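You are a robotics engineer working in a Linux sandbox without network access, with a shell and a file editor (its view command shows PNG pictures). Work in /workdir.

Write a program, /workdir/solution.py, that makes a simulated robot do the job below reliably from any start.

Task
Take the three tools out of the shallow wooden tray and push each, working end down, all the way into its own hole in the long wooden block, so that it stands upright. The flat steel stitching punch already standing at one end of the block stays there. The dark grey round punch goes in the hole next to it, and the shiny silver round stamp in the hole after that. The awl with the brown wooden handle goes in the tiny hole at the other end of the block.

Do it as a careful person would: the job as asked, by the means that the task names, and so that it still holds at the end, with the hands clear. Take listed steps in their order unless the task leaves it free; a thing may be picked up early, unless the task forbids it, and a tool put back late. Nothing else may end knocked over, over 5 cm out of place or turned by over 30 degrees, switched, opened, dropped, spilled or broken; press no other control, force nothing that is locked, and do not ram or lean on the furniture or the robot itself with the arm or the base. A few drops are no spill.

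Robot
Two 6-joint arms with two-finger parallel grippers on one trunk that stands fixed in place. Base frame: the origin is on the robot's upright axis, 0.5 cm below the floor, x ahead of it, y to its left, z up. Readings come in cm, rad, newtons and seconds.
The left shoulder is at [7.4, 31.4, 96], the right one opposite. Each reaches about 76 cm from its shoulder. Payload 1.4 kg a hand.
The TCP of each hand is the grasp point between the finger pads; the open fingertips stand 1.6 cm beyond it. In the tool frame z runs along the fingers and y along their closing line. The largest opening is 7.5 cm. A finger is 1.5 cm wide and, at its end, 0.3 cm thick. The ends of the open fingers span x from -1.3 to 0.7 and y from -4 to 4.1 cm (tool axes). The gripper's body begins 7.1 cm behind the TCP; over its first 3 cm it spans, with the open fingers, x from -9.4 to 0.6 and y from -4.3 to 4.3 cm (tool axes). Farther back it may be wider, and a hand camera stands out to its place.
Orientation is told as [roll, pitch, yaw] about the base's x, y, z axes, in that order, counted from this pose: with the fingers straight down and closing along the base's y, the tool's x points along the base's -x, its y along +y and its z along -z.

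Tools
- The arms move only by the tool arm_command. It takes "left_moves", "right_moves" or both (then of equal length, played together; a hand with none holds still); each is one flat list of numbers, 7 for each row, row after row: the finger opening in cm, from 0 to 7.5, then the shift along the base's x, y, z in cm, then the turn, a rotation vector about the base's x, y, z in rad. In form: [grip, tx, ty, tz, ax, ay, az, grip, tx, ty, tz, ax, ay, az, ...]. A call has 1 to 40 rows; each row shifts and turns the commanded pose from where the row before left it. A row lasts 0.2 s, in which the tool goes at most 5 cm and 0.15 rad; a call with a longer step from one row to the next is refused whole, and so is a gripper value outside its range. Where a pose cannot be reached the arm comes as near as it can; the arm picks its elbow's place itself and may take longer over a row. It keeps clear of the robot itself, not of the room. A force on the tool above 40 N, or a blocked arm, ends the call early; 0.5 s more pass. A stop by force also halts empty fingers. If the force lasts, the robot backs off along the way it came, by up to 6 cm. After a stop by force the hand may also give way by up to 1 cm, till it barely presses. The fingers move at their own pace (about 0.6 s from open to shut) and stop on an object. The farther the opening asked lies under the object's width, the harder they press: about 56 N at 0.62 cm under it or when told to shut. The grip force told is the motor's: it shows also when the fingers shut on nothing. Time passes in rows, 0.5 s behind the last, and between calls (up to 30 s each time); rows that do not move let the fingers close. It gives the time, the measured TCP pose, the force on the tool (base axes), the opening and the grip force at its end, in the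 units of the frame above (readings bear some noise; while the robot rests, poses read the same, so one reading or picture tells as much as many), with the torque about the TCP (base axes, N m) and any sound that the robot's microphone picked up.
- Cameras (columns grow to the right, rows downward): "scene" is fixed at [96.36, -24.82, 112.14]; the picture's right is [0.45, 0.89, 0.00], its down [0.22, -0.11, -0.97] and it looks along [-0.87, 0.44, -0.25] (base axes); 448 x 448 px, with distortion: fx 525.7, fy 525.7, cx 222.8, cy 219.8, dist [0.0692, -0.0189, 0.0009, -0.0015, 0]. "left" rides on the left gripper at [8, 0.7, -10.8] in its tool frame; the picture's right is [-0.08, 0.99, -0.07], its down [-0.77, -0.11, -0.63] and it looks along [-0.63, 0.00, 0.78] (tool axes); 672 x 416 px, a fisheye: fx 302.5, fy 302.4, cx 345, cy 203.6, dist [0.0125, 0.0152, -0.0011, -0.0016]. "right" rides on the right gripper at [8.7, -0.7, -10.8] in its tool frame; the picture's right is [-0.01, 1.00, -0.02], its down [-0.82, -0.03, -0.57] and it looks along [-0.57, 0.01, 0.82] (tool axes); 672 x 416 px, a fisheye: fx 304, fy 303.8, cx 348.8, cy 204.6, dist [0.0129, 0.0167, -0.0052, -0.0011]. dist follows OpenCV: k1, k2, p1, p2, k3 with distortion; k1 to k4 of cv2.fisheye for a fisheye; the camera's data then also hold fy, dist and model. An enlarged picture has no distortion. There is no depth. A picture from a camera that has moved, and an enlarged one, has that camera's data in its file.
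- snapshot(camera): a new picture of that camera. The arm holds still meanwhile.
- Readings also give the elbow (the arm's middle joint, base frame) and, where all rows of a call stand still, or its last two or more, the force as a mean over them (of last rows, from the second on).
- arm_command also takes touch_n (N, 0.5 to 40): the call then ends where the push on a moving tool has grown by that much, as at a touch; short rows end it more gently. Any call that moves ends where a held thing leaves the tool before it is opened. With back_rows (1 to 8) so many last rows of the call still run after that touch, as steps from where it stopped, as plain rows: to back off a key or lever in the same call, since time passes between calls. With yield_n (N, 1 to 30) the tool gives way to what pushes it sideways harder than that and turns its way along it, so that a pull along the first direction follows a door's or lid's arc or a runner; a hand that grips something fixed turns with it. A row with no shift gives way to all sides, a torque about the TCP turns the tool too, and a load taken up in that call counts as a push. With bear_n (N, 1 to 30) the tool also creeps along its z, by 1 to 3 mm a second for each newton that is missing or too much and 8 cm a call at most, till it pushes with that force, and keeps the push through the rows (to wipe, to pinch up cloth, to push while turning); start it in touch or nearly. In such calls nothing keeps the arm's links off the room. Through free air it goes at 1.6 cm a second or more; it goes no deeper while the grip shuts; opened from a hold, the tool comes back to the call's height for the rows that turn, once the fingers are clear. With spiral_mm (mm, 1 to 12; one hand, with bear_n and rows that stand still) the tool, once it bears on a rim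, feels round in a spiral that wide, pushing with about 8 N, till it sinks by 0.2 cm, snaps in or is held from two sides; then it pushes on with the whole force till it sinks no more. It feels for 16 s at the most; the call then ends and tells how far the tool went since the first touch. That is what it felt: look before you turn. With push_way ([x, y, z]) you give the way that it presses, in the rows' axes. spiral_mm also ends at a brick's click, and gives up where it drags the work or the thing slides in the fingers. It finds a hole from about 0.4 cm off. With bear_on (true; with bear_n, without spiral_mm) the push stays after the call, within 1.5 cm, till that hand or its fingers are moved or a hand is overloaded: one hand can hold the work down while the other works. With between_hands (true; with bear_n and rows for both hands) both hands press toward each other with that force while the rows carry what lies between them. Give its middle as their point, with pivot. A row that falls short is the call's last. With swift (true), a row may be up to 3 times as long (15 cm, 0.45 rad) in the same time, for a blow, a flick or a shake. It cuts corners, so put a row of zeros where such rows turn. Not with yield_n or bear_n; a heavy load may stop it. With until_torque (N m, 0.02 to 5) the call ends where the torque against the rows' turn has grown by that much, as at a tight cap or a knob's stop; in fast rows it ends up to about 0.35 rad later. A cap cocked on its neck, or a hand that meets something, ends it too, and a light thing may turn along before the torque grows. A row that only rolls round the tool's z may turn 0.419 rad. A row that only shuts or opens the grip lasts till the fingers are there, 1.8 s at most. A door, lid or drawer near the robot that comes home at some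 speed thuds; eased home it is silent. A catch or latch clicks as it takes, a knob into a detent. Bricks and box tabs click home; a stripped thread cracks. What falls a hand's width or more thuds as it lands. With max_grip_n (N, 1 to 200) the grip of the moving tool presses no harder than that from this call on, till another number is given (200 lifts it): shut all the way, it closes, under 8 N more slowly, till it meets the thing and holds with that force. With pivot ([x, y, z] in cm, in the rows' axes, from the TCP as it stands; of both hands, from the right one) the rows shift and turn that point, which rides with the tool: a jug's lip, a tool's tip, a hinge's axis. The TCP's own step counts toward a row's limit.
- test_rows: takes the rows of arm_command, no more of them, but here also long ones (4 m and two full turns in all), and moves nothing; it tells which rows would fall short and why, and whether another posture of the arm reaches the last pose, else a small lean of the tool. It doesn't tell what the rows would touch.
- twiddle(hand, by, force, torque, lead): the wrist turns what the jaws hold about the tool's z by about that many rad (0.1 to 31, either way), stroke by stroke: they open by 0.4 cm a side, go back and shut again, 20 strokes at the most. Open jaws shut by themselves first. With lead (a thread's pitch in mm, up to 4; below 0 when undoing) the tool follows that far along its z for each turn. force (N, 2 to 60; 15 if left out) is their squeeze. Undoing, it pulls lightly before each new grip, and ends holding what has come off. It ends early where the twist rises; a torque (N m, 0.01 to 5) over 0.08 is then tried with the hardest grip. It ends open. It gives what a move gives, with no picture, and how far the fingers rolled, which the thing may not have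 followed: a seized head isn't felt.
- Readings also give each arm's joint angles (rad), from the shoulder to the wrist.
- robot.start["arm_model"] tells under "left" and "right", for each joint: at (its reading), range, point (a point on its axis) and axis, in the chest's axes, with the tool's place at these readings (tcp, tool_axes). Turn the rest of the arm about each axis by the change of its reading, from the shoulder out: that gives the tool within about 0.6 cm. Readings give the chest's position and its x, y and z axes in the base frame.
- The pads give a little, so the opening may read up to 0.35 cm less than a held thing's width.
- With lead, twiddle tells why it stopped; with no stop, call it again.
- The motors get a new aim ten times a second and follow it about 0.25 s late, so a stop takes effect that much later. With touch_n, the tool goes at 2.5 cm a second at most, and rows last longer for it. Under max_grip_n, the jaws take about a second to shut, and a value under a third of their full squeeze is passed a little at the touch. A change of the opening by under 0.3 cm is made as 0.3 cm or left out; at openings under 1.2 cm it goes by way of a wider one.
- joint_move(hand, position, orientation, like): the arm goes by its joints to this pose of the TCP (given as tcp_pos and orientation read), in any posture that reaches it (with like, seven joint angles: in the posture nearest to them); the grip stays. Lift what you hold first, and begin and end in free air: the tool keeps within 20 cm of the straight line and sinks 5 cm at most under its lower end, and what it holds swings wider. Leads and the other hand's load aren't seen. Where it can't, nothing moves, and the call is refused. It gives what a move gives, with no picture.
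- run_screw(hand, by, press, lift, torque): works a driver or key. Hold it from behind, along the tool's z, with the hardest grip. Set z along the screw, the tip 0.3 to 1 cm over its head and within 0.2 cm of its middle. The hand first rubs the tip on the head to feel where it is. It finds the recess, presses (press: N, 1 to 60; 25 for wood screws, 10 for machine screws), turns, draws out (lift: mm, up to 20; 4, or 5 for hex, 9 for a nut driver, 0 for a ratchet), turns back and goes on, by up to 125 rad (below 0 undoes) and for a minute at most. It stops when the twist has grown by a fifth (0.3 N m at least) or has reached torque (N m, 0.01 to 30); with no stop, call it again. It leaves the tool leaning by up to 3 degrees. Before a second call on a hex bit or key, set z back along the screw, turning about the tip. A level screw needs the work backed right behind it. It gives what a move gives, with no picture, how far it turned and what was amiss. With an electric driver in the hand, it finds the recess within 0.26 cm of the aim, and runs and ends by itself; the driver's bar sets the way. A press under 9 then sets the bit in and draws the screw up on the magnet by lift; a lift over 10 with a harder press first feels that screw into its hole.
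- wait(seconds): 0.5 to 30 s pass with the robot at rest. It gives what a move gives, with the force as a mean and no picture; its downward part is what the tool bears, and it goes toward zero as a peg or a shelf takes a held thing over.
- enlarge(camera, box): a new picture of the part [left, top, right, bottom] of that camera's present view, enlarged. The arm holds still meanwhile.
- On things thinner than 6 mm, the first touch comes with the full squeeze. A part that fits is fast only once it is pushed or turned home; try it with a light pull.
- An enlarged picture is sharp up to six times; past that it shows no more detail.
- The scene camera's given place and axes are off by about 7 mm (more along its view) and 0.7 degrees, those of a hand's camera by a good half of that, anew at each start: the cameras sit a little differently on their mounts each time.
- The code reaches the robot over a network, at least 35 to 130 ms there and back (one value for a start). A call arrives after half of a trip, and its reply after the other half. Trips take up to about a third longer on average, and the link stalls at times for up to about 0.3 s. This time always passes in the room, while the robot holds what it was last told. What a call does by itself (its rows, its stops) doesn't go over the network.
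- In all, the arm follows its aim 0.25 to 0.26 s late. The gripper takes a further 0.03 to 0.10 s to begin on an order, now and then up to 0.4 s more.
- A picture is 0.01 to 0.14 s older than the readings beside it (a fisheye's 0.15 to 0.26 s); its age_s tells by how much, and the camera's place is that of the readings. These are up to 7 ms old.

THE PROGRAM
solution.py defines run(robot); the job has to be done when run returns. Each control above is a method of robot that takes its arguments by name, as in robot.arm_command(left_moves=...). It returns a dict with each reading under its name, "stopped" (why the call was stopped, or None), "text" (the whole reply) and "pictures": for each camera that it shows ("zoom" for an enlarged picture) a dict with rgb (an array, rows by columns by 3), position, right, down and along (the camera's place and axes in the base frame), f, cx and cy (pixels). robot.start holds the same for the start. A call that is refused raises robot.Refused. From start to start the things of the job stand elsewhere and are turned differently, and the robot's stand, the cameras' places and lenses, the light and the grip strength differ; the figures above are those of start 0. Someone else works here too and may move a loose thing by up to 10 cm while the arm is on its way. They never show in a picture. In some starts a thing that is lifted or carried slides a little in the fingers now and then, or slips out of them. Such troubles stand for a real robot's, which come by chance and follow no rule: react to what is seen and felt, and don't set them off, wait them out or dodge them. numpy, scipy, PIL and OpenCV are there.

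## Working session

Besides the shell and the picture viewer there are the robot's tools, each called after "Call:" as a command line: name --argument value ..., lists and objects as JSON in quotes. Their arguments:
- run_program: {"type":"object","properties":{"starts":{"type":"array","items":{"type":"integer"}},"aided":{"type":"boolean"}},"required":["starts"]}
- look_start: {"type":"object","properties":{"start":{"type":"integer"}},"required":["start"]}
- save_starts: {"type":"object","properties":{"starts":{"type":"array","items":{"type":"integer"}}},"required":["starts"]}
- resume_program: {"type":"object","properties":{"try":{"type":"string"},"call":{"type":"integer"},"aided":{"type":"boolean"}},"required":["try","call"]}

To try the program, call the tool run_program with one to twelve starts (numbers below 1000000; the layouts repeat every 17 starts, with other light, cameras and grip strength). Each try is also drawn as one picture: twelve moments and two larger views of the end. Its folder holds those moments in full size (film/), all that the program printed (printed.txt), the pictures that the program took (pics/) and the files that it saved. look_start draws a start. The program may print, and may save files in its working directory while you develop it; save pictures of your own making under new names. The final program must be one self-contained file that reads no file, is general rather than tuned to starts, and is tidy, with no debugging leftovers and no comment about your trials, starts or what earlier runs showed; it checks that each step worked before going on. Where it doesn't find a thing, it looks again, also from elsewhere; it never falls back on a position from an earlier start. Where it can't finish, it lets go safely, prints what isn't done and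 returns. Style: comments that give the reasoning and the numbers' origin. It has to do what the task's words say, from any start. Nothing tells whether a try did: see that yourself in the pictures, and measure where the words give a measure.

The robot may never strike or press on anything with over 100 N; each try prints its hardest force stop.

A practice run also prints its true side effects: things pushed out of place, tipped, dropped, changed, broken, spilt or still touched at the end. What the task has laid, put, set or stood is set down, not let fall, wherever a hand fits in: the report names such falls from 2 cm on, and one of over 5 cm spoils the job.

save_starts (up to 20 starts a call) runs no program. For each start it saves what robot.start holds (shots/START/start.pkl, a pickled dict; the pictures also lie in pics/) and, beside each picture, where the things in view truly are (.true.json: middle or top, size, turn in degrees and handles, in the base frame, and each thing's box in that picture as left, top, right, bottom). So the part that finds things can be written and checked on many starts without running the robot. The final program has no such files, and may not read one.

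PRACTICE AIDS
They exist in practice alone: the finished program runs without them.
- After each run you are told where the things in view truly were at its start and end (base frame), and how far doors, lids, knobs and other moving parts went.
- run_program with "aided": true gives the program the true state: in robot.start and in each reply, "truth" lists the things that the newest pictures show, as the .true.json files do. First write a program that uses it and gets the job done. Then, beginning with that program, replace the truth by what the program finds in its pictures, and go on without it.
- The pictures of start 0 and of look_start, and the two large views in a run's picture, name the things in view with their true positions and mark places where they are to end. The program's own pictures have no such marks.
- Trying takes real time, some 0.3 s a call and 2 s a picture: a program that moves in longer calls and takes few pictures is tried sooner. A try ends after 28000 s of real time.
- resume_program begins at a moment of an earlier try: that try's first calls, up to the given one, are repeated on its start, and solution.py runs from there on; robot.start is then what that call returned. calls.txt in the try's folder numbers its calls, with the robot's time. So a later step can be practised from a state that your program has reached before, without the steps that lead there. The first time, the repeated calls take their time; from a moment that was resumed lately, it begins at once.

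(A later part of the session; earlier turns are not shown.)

Call:
run_program --starts '[614,615,616,617,618,619,620,621,622,623,624,625]'

```text
start 614: the program ran to its end; ended at 452 s after 178 calls; force stops 0; side effects: none; picture: runs/031_start614/film.png
truly, at the start (base frame, cm): round hole punch middle [42.2, 10.5, 82.0], turned -77.0 degrees; round hole punch hole top [49.2, -21.6, 81.7], turned -105.0 degrees; star stamp middle [43.5, 4.5, 82.0], turned -77.0 degrees; star stamp hole top [48.0, -26.2, 81.7], turned -105.0 degrees; scratch awl middle [45.3, 1.0, 82.7], turned -179.0 degrees; awl hole top [46.7, -30.9, 81.7], turned -105.0 degrees; stitching punch middle [50.5, -17.0, 87.2], turned -115.0 degrees; tool block middle [48.6, -23.9, 82.9], turned -105.0 degrees; spare harness needle middle [57.2, -16.4, 80.9], turned -95.0 degrees; spare harness needle middle [59.1, -15.9, 80.9], turned -115.0 degrees; finished work tray middle [44.7, 4.6, 82.2], turned -77.0 degrees; broken needle point middle [60.9, -12.2, 80.9], turned -105.0 degrees; waxed thread middle [64.6, -28.0, 81.1]; punching pad middle [66.4, 43.7, 84.5], turned -91.0 degrees; granite slab middle [66.4, 43.7, 82.5], turned -88.0 degrees; spare harness needle middle [64.0, -12.8, 80.9], turned -64.0 degrees
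truly, at the end (base frame, cm): round hole punch middle [49.4, -21.6, 86.7], turned 20.0 degrees; round hole punch hole top [49.2, -21.6, 81.7], turned -105.0 degrees; star stamp middle [48.1, -26.3, 86.9], turned -167.0 degrees; star stamp hole top [48.0, -26.2, 81.7], turned -105.0 degrees; scratch awl middle [46.9, -30.9, 87.4], turned 90.0 degrees; awl hole top [46.7, -30.9, 81.7], turned -105.0 degrees; stitching punch middle [50.5, -17.0, 87.2], turned -115.0 degrees; tool block middle [48.6, -23.9, 82.9], turned -105.0 degrees; spare harness needle middle [57.2, -16.4, 80.9], turned -95.0 degrees; punching pad middle [66.4, 43.7, 84.5], turned -91.0 degrees; waxed thread middle [64.6, -28.0, 81.1]; spare harness needle middle [59.1, -15.9, 80.9], turned -115.0 degrees; clamp jaw middle [64.4, 16.4, 89.5], slid to 0.0 (shut 0.0, open 0.8); thread burner middle [62.8, -52.3, 81.7], turned -101.0 degrees; granite slab middle [66.4, 43.7, 82.5], turned -88.0 degrees; finished work tray middle [44.7, 4.6, 82.2], turned -77.0 degrees
truly, parts that move: clamp jaw slides from 0 (shut) to 8 (open) mm: 0 at the start, 0 to 0 on the way, 0 at the end; thread burner button slides from 0 (shut) to 2 (open) mm: -0 at the start, -0 to -0 on the way, -0 at the end; car key fob unlock button slides from 0 (shut) to 1 (open) mm: -0 at the start, -0 to -0 on the way, -0 at the end; clamp screw turns from 0 (shut) to 720 (open) degrees: 0 at the start, 0 to 0 on the way, 0 at the end; car key fob lock button slides from 0 (shut) to 1 (open) mm: -0 at the start, -0 to -0 on the way, -0 at the end

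start 615: the program ran to its end; ended at 486 s after 182 calls; force stops 0; side effects: none; picture: runs/031_start615/film.png
truly, at the start (base frame, cm): round hole punch middle [52.1, 5.9, 81.2], turned -110.0 degrees; round hole punch hole top [52.4, -23.6, 80.8], turned -73.0 degrees; star stamp middle [49.9, 0.1, 81.2], turned -110.0 degrees; star stamp hole top [53.8, -28.2, 80.8], turned -73.0 degrees; scratch awl middle [49.4, -3.8, 81.9], turned 93.0 degrees; awl hole top [55.2, -32.8, 80.8], turned -73.0 degrees; stitching punch middle [51.0, -19.0, 86.3], turned 107.0 degrees; tool block middle [53.1, -25.9, 82.0], turned -73.0 degrees; finished work tray middle [51.0, -0.4, 81.3], turned -110.0 degrees; waxed thread middle [64.8, -40.1, 80.2]
truly, at the end (base frame, cm): round hole punch middle [52.6, -23.7, 85.9], turned -80.0 degrees; round hole punch hole top [52.5, -23.6, 80.8], turned -73.0 degrees; star stamp middle [54.0, -28.2, 86.1], turned -82.0 degrees; star stamp hole top [53.9, -28.2, 80.8], turned -73.0 degrees; scratch awl middle [55.7, -32.9, 86.6], turned 100.0 degrees; awl hole top [55.3, -32.8, 80.8], turned -73.0 degrees; stitching punch middle [51.1, -19.0, 86.3], turned 107.0 degrees; tool block middle [53.2, -25.9, 82.0], turned -73.0 degrees; waxed thread middle [64.8, -40.1, 80.2]; spare harness needle middle [61.1, -19.9, 80.1], turned -38.0 degrees; thread burner middle [60.5, -58.3, 80.9], turned -24.0 degrees; spare harness needle middle [67.7, -25.2, 80.1], turned -115.0 degrees; punching pad middle [71.7, 32.3, 83.7], turned -94.0 degrees; car key fob unlock button middle [70.8, -32.0, 81.6], slid to -0.0 (shut 0.0, open 0.1); broken needle point middle [68.1, -23.1, 80.1], turned -106.0 degrees;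 car key fob lock button middle [71.5, -33.2, 81.6], slid to -0.0 (shut 0.0, open 0.1)
truly, parts that move: car key fob unlock button slides from 0 (shut) to 1 (open) mm: -0 at the start, -0 to -0 on the way, -0 at the end; car key fob lock button slides from 0 (shut) to 1 (open) mm: -0 at the start, -0 to -0 on the way, -0 at the end; clamp screw turns from 0 (shut) to 720 (open) degrees: 0 at the start, 0 to 0 on the way, 0 at the end; clamp jaw slides from 0 (shut) to 8 (open) mm: 0 at the start, 0 to 0 on the way, 0 at the end

start 616: the program ran to its end; ended at 470 s after 178 calls; force stops 0; side effects: none; picture: runs/031_start616/film.png
truly, at the start (base frame, cm): round hole punch middle [44.3, 30.4, 80.6], turned -74.0 degrees; round hole punch hole top [51.5, 0.9, 80.3], turned -83.0 degrees; star stamp middle [45.9, 24.3, 80.6], turned -74.0 degrees; star stamp hole top [52.0, -3.9, 80.3], turned -83.0 degrees; scratch awl middle [48.1, 20.8, 81.3], turned 107.0 degrees; awl hole top [52.6, -8.7, 80.3], turned -83.0 degrees; stitching punch middle [50.9, 5.6, 85.8], turned 101.0 degrees; finished work tray middle [47.0, 24.5, 80.8], turned -74.0 degrees; tool block middle [51.7, -1.5, 81.5], turned -83.0 degrees; clamp jaw middle [67.5, 16.0, 88.1], slid to 0.0 (shut 0.0, open 0.8); clamp screw middle [68.3, 8.2, 88.0], turned to 0.0 degrees (shut 0.0, open 720.0); leather offcut middle [67.9, 22.8, 79.6], turned 3.0 degrees; spare harness needle middle [61.7, -13.8, 79.5], turned -60.0 degrees
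truly, at the end (base frame, cm): round hole punch middle [51.6, 0.9, 85.3], turned 62.0 degrees; round hole punch hole top [51.5, 0.9, 80.3], turned -83.0 degrees; star stamp middle [52.2, -4.0, 85.5], turned -126.0 degrees; star stamp hole top [52.0, -3.9, 80.3], turned -83.0 degrees; scratch awl middle [52.8, -8.7, 86.0], turned 95.0 degrees; awl hole top [52.6, -8.7, 80.3], turned -83.0 degrees; stitching punch middle [50.9, 5.6, 85.8], turned 101.0 degrees; finished work tray middle [46.9, 24.8, 80.8], turned -74.0 degrees; spare harness needle middle [60.4, -16.4, 79.5], turned -77.0 degrees; punching pad middle [69.0, 45.1, 82.7], turned -82.0 degrees; clamp jaw middle [67.5, 16.0, 88.1], slid to 0.0 (shut 0.0, open 0.8); granite slab middle [69.0, 45.1, 80.9], turned -79.0 degrees; spare harness needle middle [61.7, -13.8, 79.5], turned -60.0 degrees; spare harness needle middle [62.9, -14.7, 79.5], turned -60.0 degrees; leather offcut middle [67.9, 22.8, 79.6], turned 3.0 degrees; thread burner middle [69.8, -46.0, 80.3], turned -73.0 degrees
truly, parts that move: clamp jaw slides from 0 (shut) to 8 (open) mm: 0 at the start, 0 to 0 on the way, 0 at the end; clamp screw turns from 0 (shut) to 720 (open) degrees: 0 at the start, 0 to 0 on the way, 0 at the end; car key fob unlock button slides from 0 (shut) to 1 (open) mm: -0 at the start, -0 to -0 on the way, -0 at the end

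start 617: the program ran to its end; ended at 428 s after 171 calls; force stops 0; side effects: none; picture: runs/031_start617/film.png
truly, at the start (base frame, cm): round hole punch middle [41.4, 19.2, 81.2], turned -71.0 degrees; round hole punch hole top [50.0, -9.3, 80.8], turned -87.0 degrees; star stamp middle [43.3, 13.4, 81.2], turned -71.0 degrees; star stamp hole top [50.3, -14.1, 80.8], turned -87.0 degrees; scratch awl middle [45.4, 10.1, 81.9], turned 131.0 degrees; awl hole top [50.6, -18.9, 80.8], turned -87.0 degrees; stitching punch middle [49.8, -4.5, 86.4], turned -78.0 degrees; finished work tray middle [44.5, 13.7, 81.3], turned -71.0 degrees; tool block middle [50.2, -11.7, 82.1], turned -87.0 degrees; broken needle point middle [57.5, -4.6, 80.1], turned -76.0 degrees; clamp jaw middle [64.7, 19.7, 88.7], slid to 0.0 (shut 0.0, open 0.8); spare harness needle middle [61.1, -6.7, 80.1], turned -80.0 degrees; clamp screw middle [65.4, 12.0, 88.6], turned to 0.0 degrees (shut 0.0, open 720.0); leather offcut middle [62.4, 30.0, 80.2], turned 50.0 degrees; opened needle packet middle [65.2, 4.2, 80.1], its own corners [[61.2, 6.9, 80.1], [62.9, -0.1, 80.1], [69.3, 1.5, 80.1], [67.6, 8.4, 80.1]], 100% lying open; waxed thread middle [67.8, -26.2, 80.1]
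truly, at the end (base frame, cm): round hole punch middle [50.2, -9.2, 85.9], turned 23.0 degrees; round hole punch hole top [50.0, -9.3, 80.8], turned -87.0 degrees; star stamp middle [50.4, -14.2, 86.1], turned 33.0 degrees; star stamp hole top [50.3, -14.1, 80.8], turned -87.0 degrees; scratch awl middle [50.8, -18.8, 86.6], turned 94.0 degrees; awl hole top [50.6, -18.9, 80.8], turned -87.0 degrees; stitching punch middle [49.8, -4.5, 86.4], turned -78.0 degrees; finished work tray middle [44.4, 13.9, 81.3], turned -71.0 degrees; tool block middle [50.2, -11.7, 82.1], turned -87.0 degrees; thread burner middle [61.8, -42.2, 80.9], turned -87.0 degrees; leather offcut middle [62.4, 30.0, 80.2], turned 50.0 degrees; clamp jaw middle [64.7, 19.7, 88.7], slid to 0.0 (shut 0.0, open 0.8); punching pad middle [67.9, 47.7, 83.3], turned -86.0 degrees; waxed thread middle [67.8, -26.2, 80.1]; granite slab middle [67.9, 47.7, 81.5], turned -83.0 degrees; clamp screw middle [65.4, 12.0, 88.6], turned to 0.0 degrees (shut 0.0, open 720.0)
truly, parts that move: clamp jaw slides from 0 (shut) to 8 (open) mm: 0 at the start, 0 to 0 on the way, 0 at the end; clamp screw turns from 0 (shut) to 720 (open) degrees: 0 at the start, 0 to 0 on the way, 0 at the end; thread burner button slides from 0 (shut) to 2 (open) mm: -0 at the start, -0 to -0 on the way, -0 at the end; car key fob unlock button slides from 0 (shut) to 1 (open) mm: -0 at the start, -0 to -0 on the way, -0 at the end; car key fob lock button slides from 0 (shut) to 1 (open) mm: -0 at the start, -0 to -0 on the way, -0 at the end

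start 618: the program ran to its end; ended at 463 s after 173 calls; force stops 0; side effects: none; picture: runs/031_start618/film.png
truly, at the start (base frame, cm): round hole punch middle [46.2, 29.6, 81.7], turned -80.0 degrees; round hole punch hole top [49.6, -1.2, 81.4], turned -69.0 degrees; star stamp middle [47.2, 23.5, 81.7], turned -80.0 degrees; star stamp hole top [51.3, -5.7, 81.4], turned -69.0 degrees; scratch awl middle [48.8, 20.1, 82.4], turned 178.0 degrees; awl hole top [53.0, -10.2, 81.4], turned -69.0 degrees; stitching punch middle [47.9, 3.2, 86.9], turned 117.0 degrees; tool block middle [50.4, -3.5, 82.6], turned -69.0 degrees; finished work tray middle [48.4, 23.6, 81.9], turned -80.0 degrees; clamp screw middle [67.0, 3.2, 89.1], turned to 0.0 degrees (shut 0.0, open 720.0); opened needle packet middle [66.1, -4.5, 80.7], its own corners [[62.3, -1.4, 80.6], [63.4, -8.6, 80.6], [70.0, -7.5, 80.6], [68.8, -0.4, 80.6]], 100% lying open
truly, at the end (base frame, cm): round hole punch middle [49.7, -1.2, 86.4], turned 43.0 degrees; round hole punch hole top [49.6, -1.2, 81.4], turned -69.0 degrees; star stamp middle [51.4, -5.6, 86.6], turned 49.0 degrees; star stamp hole top [51.3, -5.7, 81.4], turned -69.0 degrees; scratch awl middle [53.2, -10.1, 87.1], turned 153.0 degrees; awl hole top [53.0, -10.2, 81.4], turned -69.0 degrees; stitching punch middle [47.9, 3.3, 86.9], turned 118.0 degrees; finished work tray middle [48.4, 23.4, 81.9], turned -80.0 degrees; waxed thread middle [63.8, -36.8, 80.7]; spare harness needle middle [63.5, -21.0, 80.6], turned -91.0 degrees; thread burner middle [64.6, -51.0, 81.4], turned -77.0 degrees; leather offcut middle [63.0, 21.4, 80.7], turned 16.0 degrees; tool block middle [50.4, -3.5,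 82.6], turned -69.0 degrees; spare harness needle middle [65.3, -19.9, 80.6], turned -54.0 degrees; car key fob unlock button middle [69.4, -27.1, 82.2], slid to -0.0 (shut 0.0, open 0.1); car key fob lock button middle [70.2, -28.2, 82.2], slid to -0.0 (shut 0.0, open 0.1)
truly, parts that move: clamp screw turns from 0 (shut) to 720 (open) degrees: 0 at the start, 0 to 0 on the way, 0 at the end; thread burner button slides from 0 (shut) to 2 (open) mm: -0 at the start, -0 to -0 on the way, -0 at the end; car key fob unlock button slides from 0 (shut) to 1 (open) mm: -0 at the start, -0 to -0 on the way, -0 at the end; clamp jaw slides from 0 (shut) to 8 (open) mm: 0 at the start, 0 to 0 on the way, 0 at the end; car key fob lock button slides from 0 (shut) to 1 (open) mm: -0 at the start, -0 to -0 on the way, -0 at the end

start 619: the program ran to its end; ended at 456 s after 179 calls; force stops 0; side effects: none; picture: runs/031_start619/film.png
truly, at the start (base frame, cm): round hole punch middle [41.1, 15.2, 80.9], turned -92.0 degrees; round hole punch hole top [41.4, -15.1, 80.6], turned -99.0 degrees; star stamp middle [40.8, 9.0, 80.9], turned -92.0 degrees; star stamp hole top [40.6, -19.9, 80.6], turned -99.0 degrees; scratch awl middle [41.7, 5.4, 81.6], turned 166.0 degrees; awl hole top [39.9, -24.6, 80.6], turned -99.0 degrees; stitching punch middle [42.1, -10.4, 86.1], turned 71.0 degrees; tool block middle [41.0, -17.5, 81.8], turned -99.0 degrees; spare harness needle middle [51.7, -20.9, 79.9], turned -87.0 degrees; waxed thread middle [55.3, -40.8, 79.9]; finished work tray middle [42.0, 8.9, 81.1], turned -92.0 degrees; opened needle packet middle [61.4, -8.9, 79.9], its own corners [[58.0, -5.4, 79.8], [58.2, -12.6, 79.8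], [64.8, -12.4, 79.8], [64.6, -5.2, 79.8]], 100% lying open; bone folder middle [64.6, -17.0, 80.1], turned -30.0 degrees; leather key fob holder middle [63.8, -31.7, 81.0], turned -153.0 degrees; clamp screw middle [63.2, -1.3, 88.3], turned to 0.0 degrees (shut 0.0, open 720.0); clamp jaw middle [63.9, 6.4, 88.5], slid to 0.0 (shut 0.0, open 0.8)
truly, at the end (base frame, cm): round hole punch middle [41.5, -15.0, 85.6], turned -157.0 degrees; round hole punch hole top [41.4, -15.1, 80.6], turned -99.0 degrees; star stamp middle [40.8, -19.8, 85.9], turned -3.0 degrees; star stamp hole top [40.7, -19.9, 80.6], turned -99.0 degrees; scratch awl middle [40.3, -24.9, 86.3], turned 97.0 degrees; awl hole top [39.9, -24.6, 80.6], turned -99.0 degrees; stitching punch middle [42.1, -10.4, 86.1], turned 71.0 degrees; tool block middle [41.0, -17.5, 81.8], turned -99.0 degrees; spare harness needle middle [51.7, -26.7, 79.9], turned -51.0 degrees; waxed thread middle [55.3, -40.8, 79.9]; spare harness needle middle [51.7, -20.9, 79.9], turned -87.0 degrees; finished work tray middle [42.0, 8.9, 81.1], turned -92.0 degrees; broken needle point middle [56.1, -20.5, 79.9], turned -105.0 degrees; spare harness needle middle [58.7, -24.3, 79.9], turned -62.0 degrees; car key fob unlock button middle [62.1, -31.8, 81.4], slid to -0.0 (shut 0.0, open 0.1); car key fob lock button middle [62.7, -33.0, 81.4], slid to -0.0 (shut 0.0, open 0.1)
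truly, parts that move: clamp screw turns from 0 (shut) to 720 (open) degrees: 0 at the start, 0 to 0 on the way, 0 at the end; clamp jaw slides from 0 (shut) to 8 (open) mm: 0 at the start, 0 to 0 on the way, 0 at the end; pliers handle turns from 11 (shut) to 0 (open) degrees: 11 at the start, 11 to 11 on the way, 11 at the end; car key fob unlock button slides from 0 (shut) to 1 (open) mm: -0 at the start, -0 to -0 on the way, -0 at the end; car key fob lock button slides from 0 (shut) to 1 (open) mm: -0 at the start, -0 to -0 on the way, -0 at the end; red key loop rivet slides from 0 (shut) to 2 (open) mm: -0 at the start, -0 to -0 on the way, -0 at the end

start 620: the program ran to its end; ended at 478 s after 190 calls; force stops 0; side effects: none; picture: runs/031_start620/film.png
truly, at the start (base frame, cm): round hole punch middle [50.5, 1.6, 81.3], turned -77.0 degrees; round hole punch hole top [50.4, -26.5, 81.0], turned -77.0 degrees; star stamp middle [51.9, -3.9, 81.3], turned -77.0 degrees; star stamp hole top [51.6, -31.1, 81.0], turned -77.0 degrees; scratch awl middle [53.0, -6.3, 82.0], turned 147.0 degrees; awl hole top [52.7, -35.8, 81.0], turned -77.0 degrees; stitching punch middle [49.3, -21.8, 86.5], turned 103.0 degrees; tool block middle [51.0, -28.8, 82.2], turned -77.0 degrees; finished work tray middle [52.5, -3.0, 81.4], turned -77.0 degrees; spare harness needle middle [62.5, -29.6, 80.3], turned -149.0 degrees; broken needle point middle [63.9, -24.9, 80.3], turned -49.0 degrees; waxed thread middle [62.9, -42.1, 80.3]; opened needle packet middle [68.9, -11.9, 80.3], its own corners [[65.4, -8.5, 80.3], [65.8, -15.7, 80.3], [72.4, -15.4, 80.3], [72.0, -8.2, 80.3]], 100% lying open
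truly, at the end (base frame, cm): round hole punch middle [50.6, -26.5, 86.0], turned -81.0 degrees; round hole punch hole top [50.5, -26.5, 81.0], turned -77.0 degrees; star stamp middle [51.7, -31.1, 86.3], turned -95.0 degrees; star stamp hole top [51.6, -31.1, 81.0], turned -77.0 degrees; scratch awl middle [53.1, -35.9, 86.8], turned 97.0 degrees; awl hole top [52.7, -35.8, 81.0], turned -77.0 degrees; stitching punch middle [49.4, -21.8, 86.5], turned 103.0 degrees; tool block middle [51.0, -28.8, 82.2], turned -77.0 degrees; spare harness needle middle [62.5, -29.6, 80.3], turned -149.0 degrees; spare harness needle middle [62.4, -28.8, 80.3], turned -134.0 degrees; waxed thread middle [62.9, -42.1, 80.3]; spare harness needle middle [60.5, -21.7, 80.3], turned -118.0 degrees; broken needle point middle [63.9, -24.9, 80.3], turned -49.0 degrees; car key fob unlock button middle [69.7, -34.8, 81.8], slid to -0.0 (shut 0.0, open 0.1); car key fob lock button middle [70.3, -36.0, 81.8], slid to -0.0 (shut 0.0, open 0.1); thread burner middle [59.0, -64.1, 81.1], turned -119.0 degrees
truly, parts that move: thread burner button slides from 0 (shut) to 2 (open) mm: -0 at the start, -0 to -0 on the way, -0 at the end; car key fob unlock button slides from 0 (shut) to 1 (open) mm: -0 at the start, -0 to -0 on the way, -0 at the end; car key fob lock button slides from 0 (shut) to 1 (open) mm: -0 at the start, -0 to -0 on the way, -0 at the end; clamp screw turns from 0 (shut) to 720 (open) degrees: 0 at the start, 0 to 0 on the way, 0 at the end; clamp jaw slides from 0 (shut) to 8 (open) mm: 0 at the start, 0 to 0 on the way, 0 at the end; pliers handle turns from 11 (shut) to 0 (open) degrees: 11 at the start, 11 to 11 on the way, 11 at the end

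start 621: the program ran to its end; ended at 645 s after 243 calls; force stops 0; side effects: none; picture: runs/031_start621/film.png
truly, at the start (base frame, cm): round hole punch middle [45.2, 4.9, 80.4], turned -105.0 degrees; round hole punch hole top [46.4, -24.2, 80.1], turned -73.0 degrees; star stamp middle [43.7, -0.9, 80.4], turned -104.0 degrees; star stamp hole top [47.8, -28.7, 80.1], turned -73.0 degrees; scratch awl middle [43.8, -4.6, 81.1], turned 21.0 degrees; awl hole top [49.2, -33.3, 80.1], turned -73.0 degrees; stitching punch middle [44.9, -19.6, 85.6], turned 107.0 degrees; tool block middle [47.1, -26.5, 81.3], turned -73.0 degrees; spare harness needle middle [55.6, -22.4, 79.3], turned -117.0 degrees; finished work tray middle [44.8, -1.4, 80.5], turned -105.0 degrees; waxed thread middle [64.9, -37.7, 79.7]; punching pad middle [70.2, 36.8, 82.8], turned -92.0 degrees; harness needle middle [65.6, -39.0, 79.4], turned 46.0 degrees; leather key fob holder middle [68.0, -28.6, 80.5], turned -147.0 degrees; granite slab middle [70.2, 36.8, 80.9], turned -89.0 degrees; bone folder middle [67.3, -13.9, 79.6], turned -24.0 degrees
truly, at the end (base frame, cm): round hole punch middle [46.5, -24.3, 85.1], turned -131.0 degrees; round hole punch hole top [46.4, -24.2, 80.1], turned -73.0 degrees; star stamp middle [47.9, -28.7, 85.3], turned 0.0 degrees; star stamp hole top [47.8, -28.7, 80.1], turned -73.0 degrees; scratch awl middle [49.7, -33.3, 85.8], turned 107.0 degrees; awl hole top [49.2, -33.3, 80.1], turned -73.0 degrees; stitching punch middle [45.0, -19.6, 85.6], turned 107.0 degrees; tool block middle [47.1, -26.5, 81.3], turned -73.0 degrees; thread burner middle [55.4, -49.4, 80.1], turned -20.0 degrees; spare harness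 needle middle [55.6, -22.4, 79.3], turned -117.0 degrees; thread burner button middle [56.7, -49.8, 81.0], slid to -0.0 (shut 0.0, open 0.2); spare harness needle middle [57.9, -23.8, 79.3], turned -83.0 degrees; waxed thread middle [64.9, -37.7, 79.7]; car key fob unlock button middle [66.3, -28.8, 80.9], slid to -0.0 (shut 0.0, open 0.1); harness needle middle [65.6, -39.0, 79.4], turned 46.0 degrees; car key fob lock button middle [67.0, -30.0, 80.9], slid to -0.0 (shut 0.0, open 0.1)
truly, parts that move: clamp jaw slides from 0 (shut) to 8 (open) mm: 0 at the start, 0 to 0 on the way, 0 at the end; thread burner button slides from 0 (shut) to 2 (open) mm: -0 at the start, -0 to -0 on the way, -0 at the end; car key fob unlock button slides from 0 (shut) to 1 (open) mm: -0 at the start, -0 to -0 on the way, -0 at the end; car key fob lock button slides from 0 (shut) to 1 (open) mm: -0 at the start, -0 to -0 on the way, -0 at the end; clamp screw turns from 0 (shut) to 720 (open) degrees: 0 at the start, 0 to 0 on the way, 0 at the end; pliers handle turns from 11 (shut) to 0 (open) degrees: 11 at the start, 11 to 11 on the way, 11 at the end
the round stamp has slipped out of the fingers
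the round stamp has slipped out of the fingers
the round stamp has slipped out of the fingers

start 622: the program ran to its end; ended at 480 s after 194 calls; force stops 0; side effects: none; picture: runs/031_start622/film.png
truly, at the start (base frame, cm): round hole punch middle [50.4, 27.8, 81.3], turned -103.0 degrees; round hole punch hole top [53.1, -3.5, 80.9], turned -102.0 degrees; star stamp middle [49.0, 21.8, 81.3], turned -103.0 degrees; star stamp hole top [52.1, -8.2, 80.9], turned -102.0 degrees; scratch awl middle [49.1, 18.0, 82.0], turned 155.0 degrees; awl hole top [51.1, -12.9, 80.9], turned -102.0 degrees; stitching punch middle [54.1, 1.2, 86.5], turned -102.0 degrees; tool block middle [52.6, -5.9, 82.2], turned -102.0 degrees; finished work tray middle [50.0, 21.4, 81.5], turned -103.0 degrees; clamp screw middle [68.6, -3.7, 88.7], turned to 0.0 degrees (shut 0.0, open 720.0); clamp jaw middle [68.9, 4.1, 88.8], slid to 0.0 (shut 0.0, open 0.8)
truly, at the end (base frame, cm): round hole punch middle [53.3, -3.4, 86.0], turned 2.0 degrees; round hole punch hole top [53.1, -3.5, 80.9], turned -102.0 degrees; star stamp middle [52.3, -8.1, 86.2], turned 26.0 degrees; star stamp hole top [52.1, -8.2, 80.9], turned -102.0 degrees; scratch awl middle [51.4, -12.9, 86.7], turned 122.0 degrees; awl hole top [51.2, -12.9, 80.9], turned -102.0 degrees; stitching punch middle [54.1, 1.2, 86.5], turned -102.0 degrees; finished work tray middle [50.0, 21.4, 81.5], turned -103.0 degrees; waxed thread middle [64.1, -42.4, 80.3]; spare harness needle middle [62.1, -24.7, 80.2], turned -58.0 degrees; spare harness needle middle [64.6, -29.1, 80.2], turned -90.0 degrees; thread burner middle [62.8, -57.6, 81.0], turned -81.0 degrees; car key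 fob unlock button middle [69.1, -34.1, 81.8], slid to -0.0 (shut 0.0, open 0.1); tool block middle [52.6, -5.9, 82.2], turned -102.0 degrees; car key fob lock button middle [69.8, -35.3, 81.8], slid to -0.0 (shut 0.0, open 0.1); broken needle point middle [65.6, -21.4, 80.2], turned -118.0 degrees
truly, parts that move: clamp screw turns from 0 (shut) to 720 (open) degrees: 0 at the start, 0 to 0 on the way, 0 at the end; clamp jaw slides from 0 (shut) to 8 (open) mm: 0 at the start, 0 to 0 on the way, 0 at the end; thread burner button slides from 0 (shut) to 2 (open) mm: -0 at the start, -0 to -0 on the way, -0 at the end; car key fob unlock button slides from 0 (shut) to 1 (open) mm: -0 at the start, -0 to -0 on the way, -0 at the end; car key fob lock button slides from 0 (shut) to 1 (open) mm: -0 at the start, -0 to -0 on the way, -0 at the end; red key loop ring turns from -140 (shut) to 140 (open) degrees: -0 at the start, -0 to -0 on the way, -0 at the end; red key loop rivet slides from 0 (shut) to 2 (open) mm: 0 at the start, 0 to 0 on the way, 0 at the end

start 623: the program ran to its end; ended at 459 s after 180 calls; force stops 0; side effects: none; picture: runs/031_start623/film.png
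truly, at the start (base frame, cm): round hole punch middle [42.9, 8.2, 80.9], turned -82.0 degrees; round hole punch hole top [46.3, -23.3, 80.6], turned -73.0 degrees; star stamp middle [44.1, 1.6, 80.9], turned -82.0 degrees; star stamp hole top [47.6, -27.9, 80.6], turned -73.0 degrees; scratch awl middle [45.1, -1.0, 81.6], turned 142.0 degrees; awl hole top [49.0, -32.5, 80.6], turned -73.0 degrees; stitching punch middle [44.9, -18.7, 86.1], turned 107.0 degrees; tool block middle [47.0, -25.6, 81.8], turned -73.0 degrees; finished work tray middle [44.9, 2.5, 81.0], turned -82.0 degrees; spare harness needle middle [62.9, -20.2, 79.9], turned -53.0 degrees; punching pad middle [64.7, 35.4, 83.2], turned -86.0 degrees; opened needle packet middle [63.2, -7.7, 79.9], its own corners [[59.3, -4.7, 79.8], [60.5, -11.8, 79.8], [67.0, -10.7, 79.8], [65.9, -3.6, 79.8]], 100% lying open; granite slab middle [64.7, 35.4, 81.3], turned -83.0 degrees; bone folder middle [67.4, -15.3, 80.1], turned -23.0 degrees; clamp screw middle [64.0, 0.0, 88.3], turned to 0.0 degrees (shut 0.0, open 720.0); leather key fob holder middle [68.4, -30.0, 81.0], turned -146.0 degrees
truly, at the end (base frame, cm): round hole punch middle [46.4, -23.3, 85.6], turned -124.0 degrees; round hole punch hole top [46.3, -23.3, 80.6], turned -73.0 degrees; star stamp middle [47.8, -27.9, 85.9], turned -128.0 degrees; star stamp hole top [47.7, -27.9, 80.6], turned -73.0 degrees; scratch awl middle [49.3, -32.5, 86.4], turned 112.0 degrees; awl hole top [49.0, -32.5, 80.6], turned -73.0 degrees; stitching punch middle [44.9, -18.7, 86.1], turned 107.0 degrees; tool block middle [47.0, -25.6, 81.8], turned -73.0 degrees; spare harness needle middle [59.4, -27.2, 79.9], turned -137.0 degrees; broken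 needle point middle [56.5, -19.3, 79.9], turned -95.0 degrees; punching pad middle [64.7, 35.4, 83.2], turned -86.0 degrees; spare harness needle middle [62.5, -26.3, 79.9], turned -119.0 degrees; granite slab middle [64.7, 35.4, 81.3], turned -83.0 degrees; waxed thread middle [64.7, -41.2, 79.9]; leather offcut middle [60.3, 16.9, 80.0], turned 10.0 degrees; car key fob unlock button middle [66.7, -30.3, 81.4], slid to -0.0 (shut 0.0, open 0.1)
truly, parts that move: clamp screw turns from 0 (shut) to 720 (open) degrees: 0 at the start, 0 to 0 on the way, 0 at the end; car key fob unlock button slides from 0 (shut) to 1 (open) mm: -0 at the start, -0 to -0 on the way, -0 at the end; clamp jaw slides from 0 (shut) to 8 (open) mm: 0 at the start, 0 to 0 on the way, 0 at the end; car key fob lock button slides from 0 (shut) to 1 (open) mm: -0 at the start, -0 to -0 on the way, -0 at the end; pliers handle turns from 11 (shut) to 0 (open) degrees: 11 at the start, 11 to 11 on the way, 11 at the end

start 624: the program ran to its end; ended at 470 s after 180 calls; force stops 0; side effects: none; picture: runs/031_start624/film.png
truly, at the start (base frame, cm): round hole punch middle [48.8, 22.1, 80.4], turned -73.0 degrees; round hole punch hole top [57.0, -6.5, 80.1], turned -67.0 degrees; star stamp middle [50.6, 17.2, 80.4], turned -73.0 degrees; star stamp hole top [58.9, -10.9, 80.1], turned -67.0 degrees; scratch awl middle [51.8, 14.5, 81.1], turned 150.0 degrees; awl hole top [60.8, -15.3, 80.1], turned -67.0 degrees; stitching punch middle [55.2, -2.1, 85.6], turned -69.0 degrees; tool block middle [58.0, -8.7, 81.3], turned -67.0 degrees; finished work tray middle [51.1, 17.7, 80.5], turned -73.0 degrees
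truly, at the end (base frame, cm): round hole punch middle [57.1, -6.5, 85.1], turned 51.0 degrees; round hole punch hole top [57.1, -6.5, 80.1], turned -67.0 degrees; star stamp middle [59.1, -10.9, 85.4], turned -118.0 degrees; star stamp hole top [59.0, -10.9, 80.1], turned -67.0 degrees; scratch awl middle [61.1, -15.4, 85.9], turned 117.0 degrees; awl hole top [60.8, -15.3, 80.1], turned -67.0 degrees; stitching punch middle [55.2, -2.1, 85.6], turned -69.0 degrees; finished work tray middle [50.7, 17.7, 80.5], turned -73.0 degrees; tool block middle [58.0, -8.7, 81.3], turned -67.0 degrees; punching pad middle [71.8, 40.1, 82.7], turned -29.0 degrees
truly, parts that move: clamp screw turns from 0 (shut) to 720 (open) degrees: 0 at the start, 0 to 0 on the way, 0 at the end; clamp jaw slides from 0 (shut) to 8 (open) mm: 0 at the start, 0 to 0 on the way, 0 at the end; car key fob unlock button slides from 0 (shut) to 1 (open) mm: -0 at the start, -0 to -0 on the way, -0 at the end; car key fob lock button slides from 0 (shut) to 1 (open) mm: -0 at the start, -0 to -0 on the way, -0 at the end

start 625: the program ran to its end; ended at 529 s after 220 calls; force stops 0; side effects: none; picture: runs/031_start625/film.png
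truly, at the start (base frame, cm): round hole punch middle [41.2, 37.7, 82.1], turned -72.0 degrees; round hole punch hole top [48.0, 7.2, 81.8], turned -89.0 degrees; star stamp middle [43.1, 31.8, 82.1], turned -72.0 degrees; star stamp hole top [48.1, 2.4, 81.8], turned -89.0 degrees; scratch awl middle [45.1, 28.6, 82.8], turned -174.0 degrees; awl hole top [48.1, -2.4, 81.8], turned -89.0 degrees; stitching punch middle [47.9, 12.0, 87.3], turned -75.0 degrees; finished work tray middle [44.2, 32.0, 82.3], turned -72.0 degrees; spare harness needle middle [60.1, -15.4, 81.1], turned -59.0 degrees; waxed thread middle [65.9, -25.0, 81.0]; spare harness needle middle [60.9, -13.7, 81.1], turned -46.0 degrees; spare harness needle middle [58.0, -10.0, 81.1], turned -71.0 degrees; thread burner middle [65.7, -42.2, 81.8], turned -73.0 degrees; broken needle point middle [58.7, -8.9, 81.1], turned -91.0 degrees; leather key fob holder middle [70.7, -17.7, 82.2], turned -142.0 degrees; tool block middle [48.0, 4.8, 83.0], turned -89.0 degrees
truly, at the end (base frame, cm): round hole punch middle [48.1, 7.2, 86.8], turned 37.0 degrees; round hole punch hole top [48.0, 7.3, 81.8], turned -89.0 degrees; star stamp middle [48.2, 2.6, 87.0], turned 14.0 degrees; star stamp hole top [48.1, 2.5, 81.8], turned -89.0 degrees; scratch awl middle [48.4, -2.3, 87.5], turned 133.0 degrees; awl hole top [48.2, -2.3, 81.8], turned -89.0 degrees; stitching punch middle [47.9, 12.1, 87.3], turned -75.0 degrees; finished work tray middle [44.3, 32.0, 82.3], turned -72.0 degrees; clamp jaw middle [64.1, 19.8, 89.6], slid to 0.0 (shut 0.0, open 0.8); thread burner middle [65.7, -42.2, 81.8], turned -73.0 degrees; spare harness needle middle [60.1, -15.4, 81.1], turned -59.0 degrees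; waxed thread middle [65.9, -25.0, 81.0]; tool block middle [48.1, 4.9, 83.0], turned -89.0 degrees; spare harness needle middle [60.9, -13.7, 81.1], turned -46.0 degrees; spare harness needle middle [58.0, -10.0, 81.1], turned -71.0 degrees; leather offcut middle [66.9, 29.9, 81.1], turned 87.0 degrees
truly, parts that move: clamp jaw slides from 0 (shut) to 8 (open) mm: 0 at the start, 0 to 0 on the way, 0 at the end; thread burner button slides from 0 (shut) to 2 (open) mm: -0 at the start, -0 to -0 on the way, -0 at the end; car key fob unlock button slides from 0 (shut) to 1 (open) mm: -0 at the start, -0 to -0 on the way, -0 at the end; car key fob lock button slides from 0 (shut) to 1 (open) mm: -0 at the start, -0 to -0 on the way, -0 at the end; clamp screw turns from 0 (shut) to 720 (open) degrees: 0 at the start, 0 to 0 on the way, 0 at the end
```

```bash
cd /workdir && cmp solution.py old/final_031.py && echo same && python dev/mont.py 4 450 $(for s in $(seq 614 625); do ls runs/031_start$s/pics/*.png | tail -1; done)
```

```text
same
```

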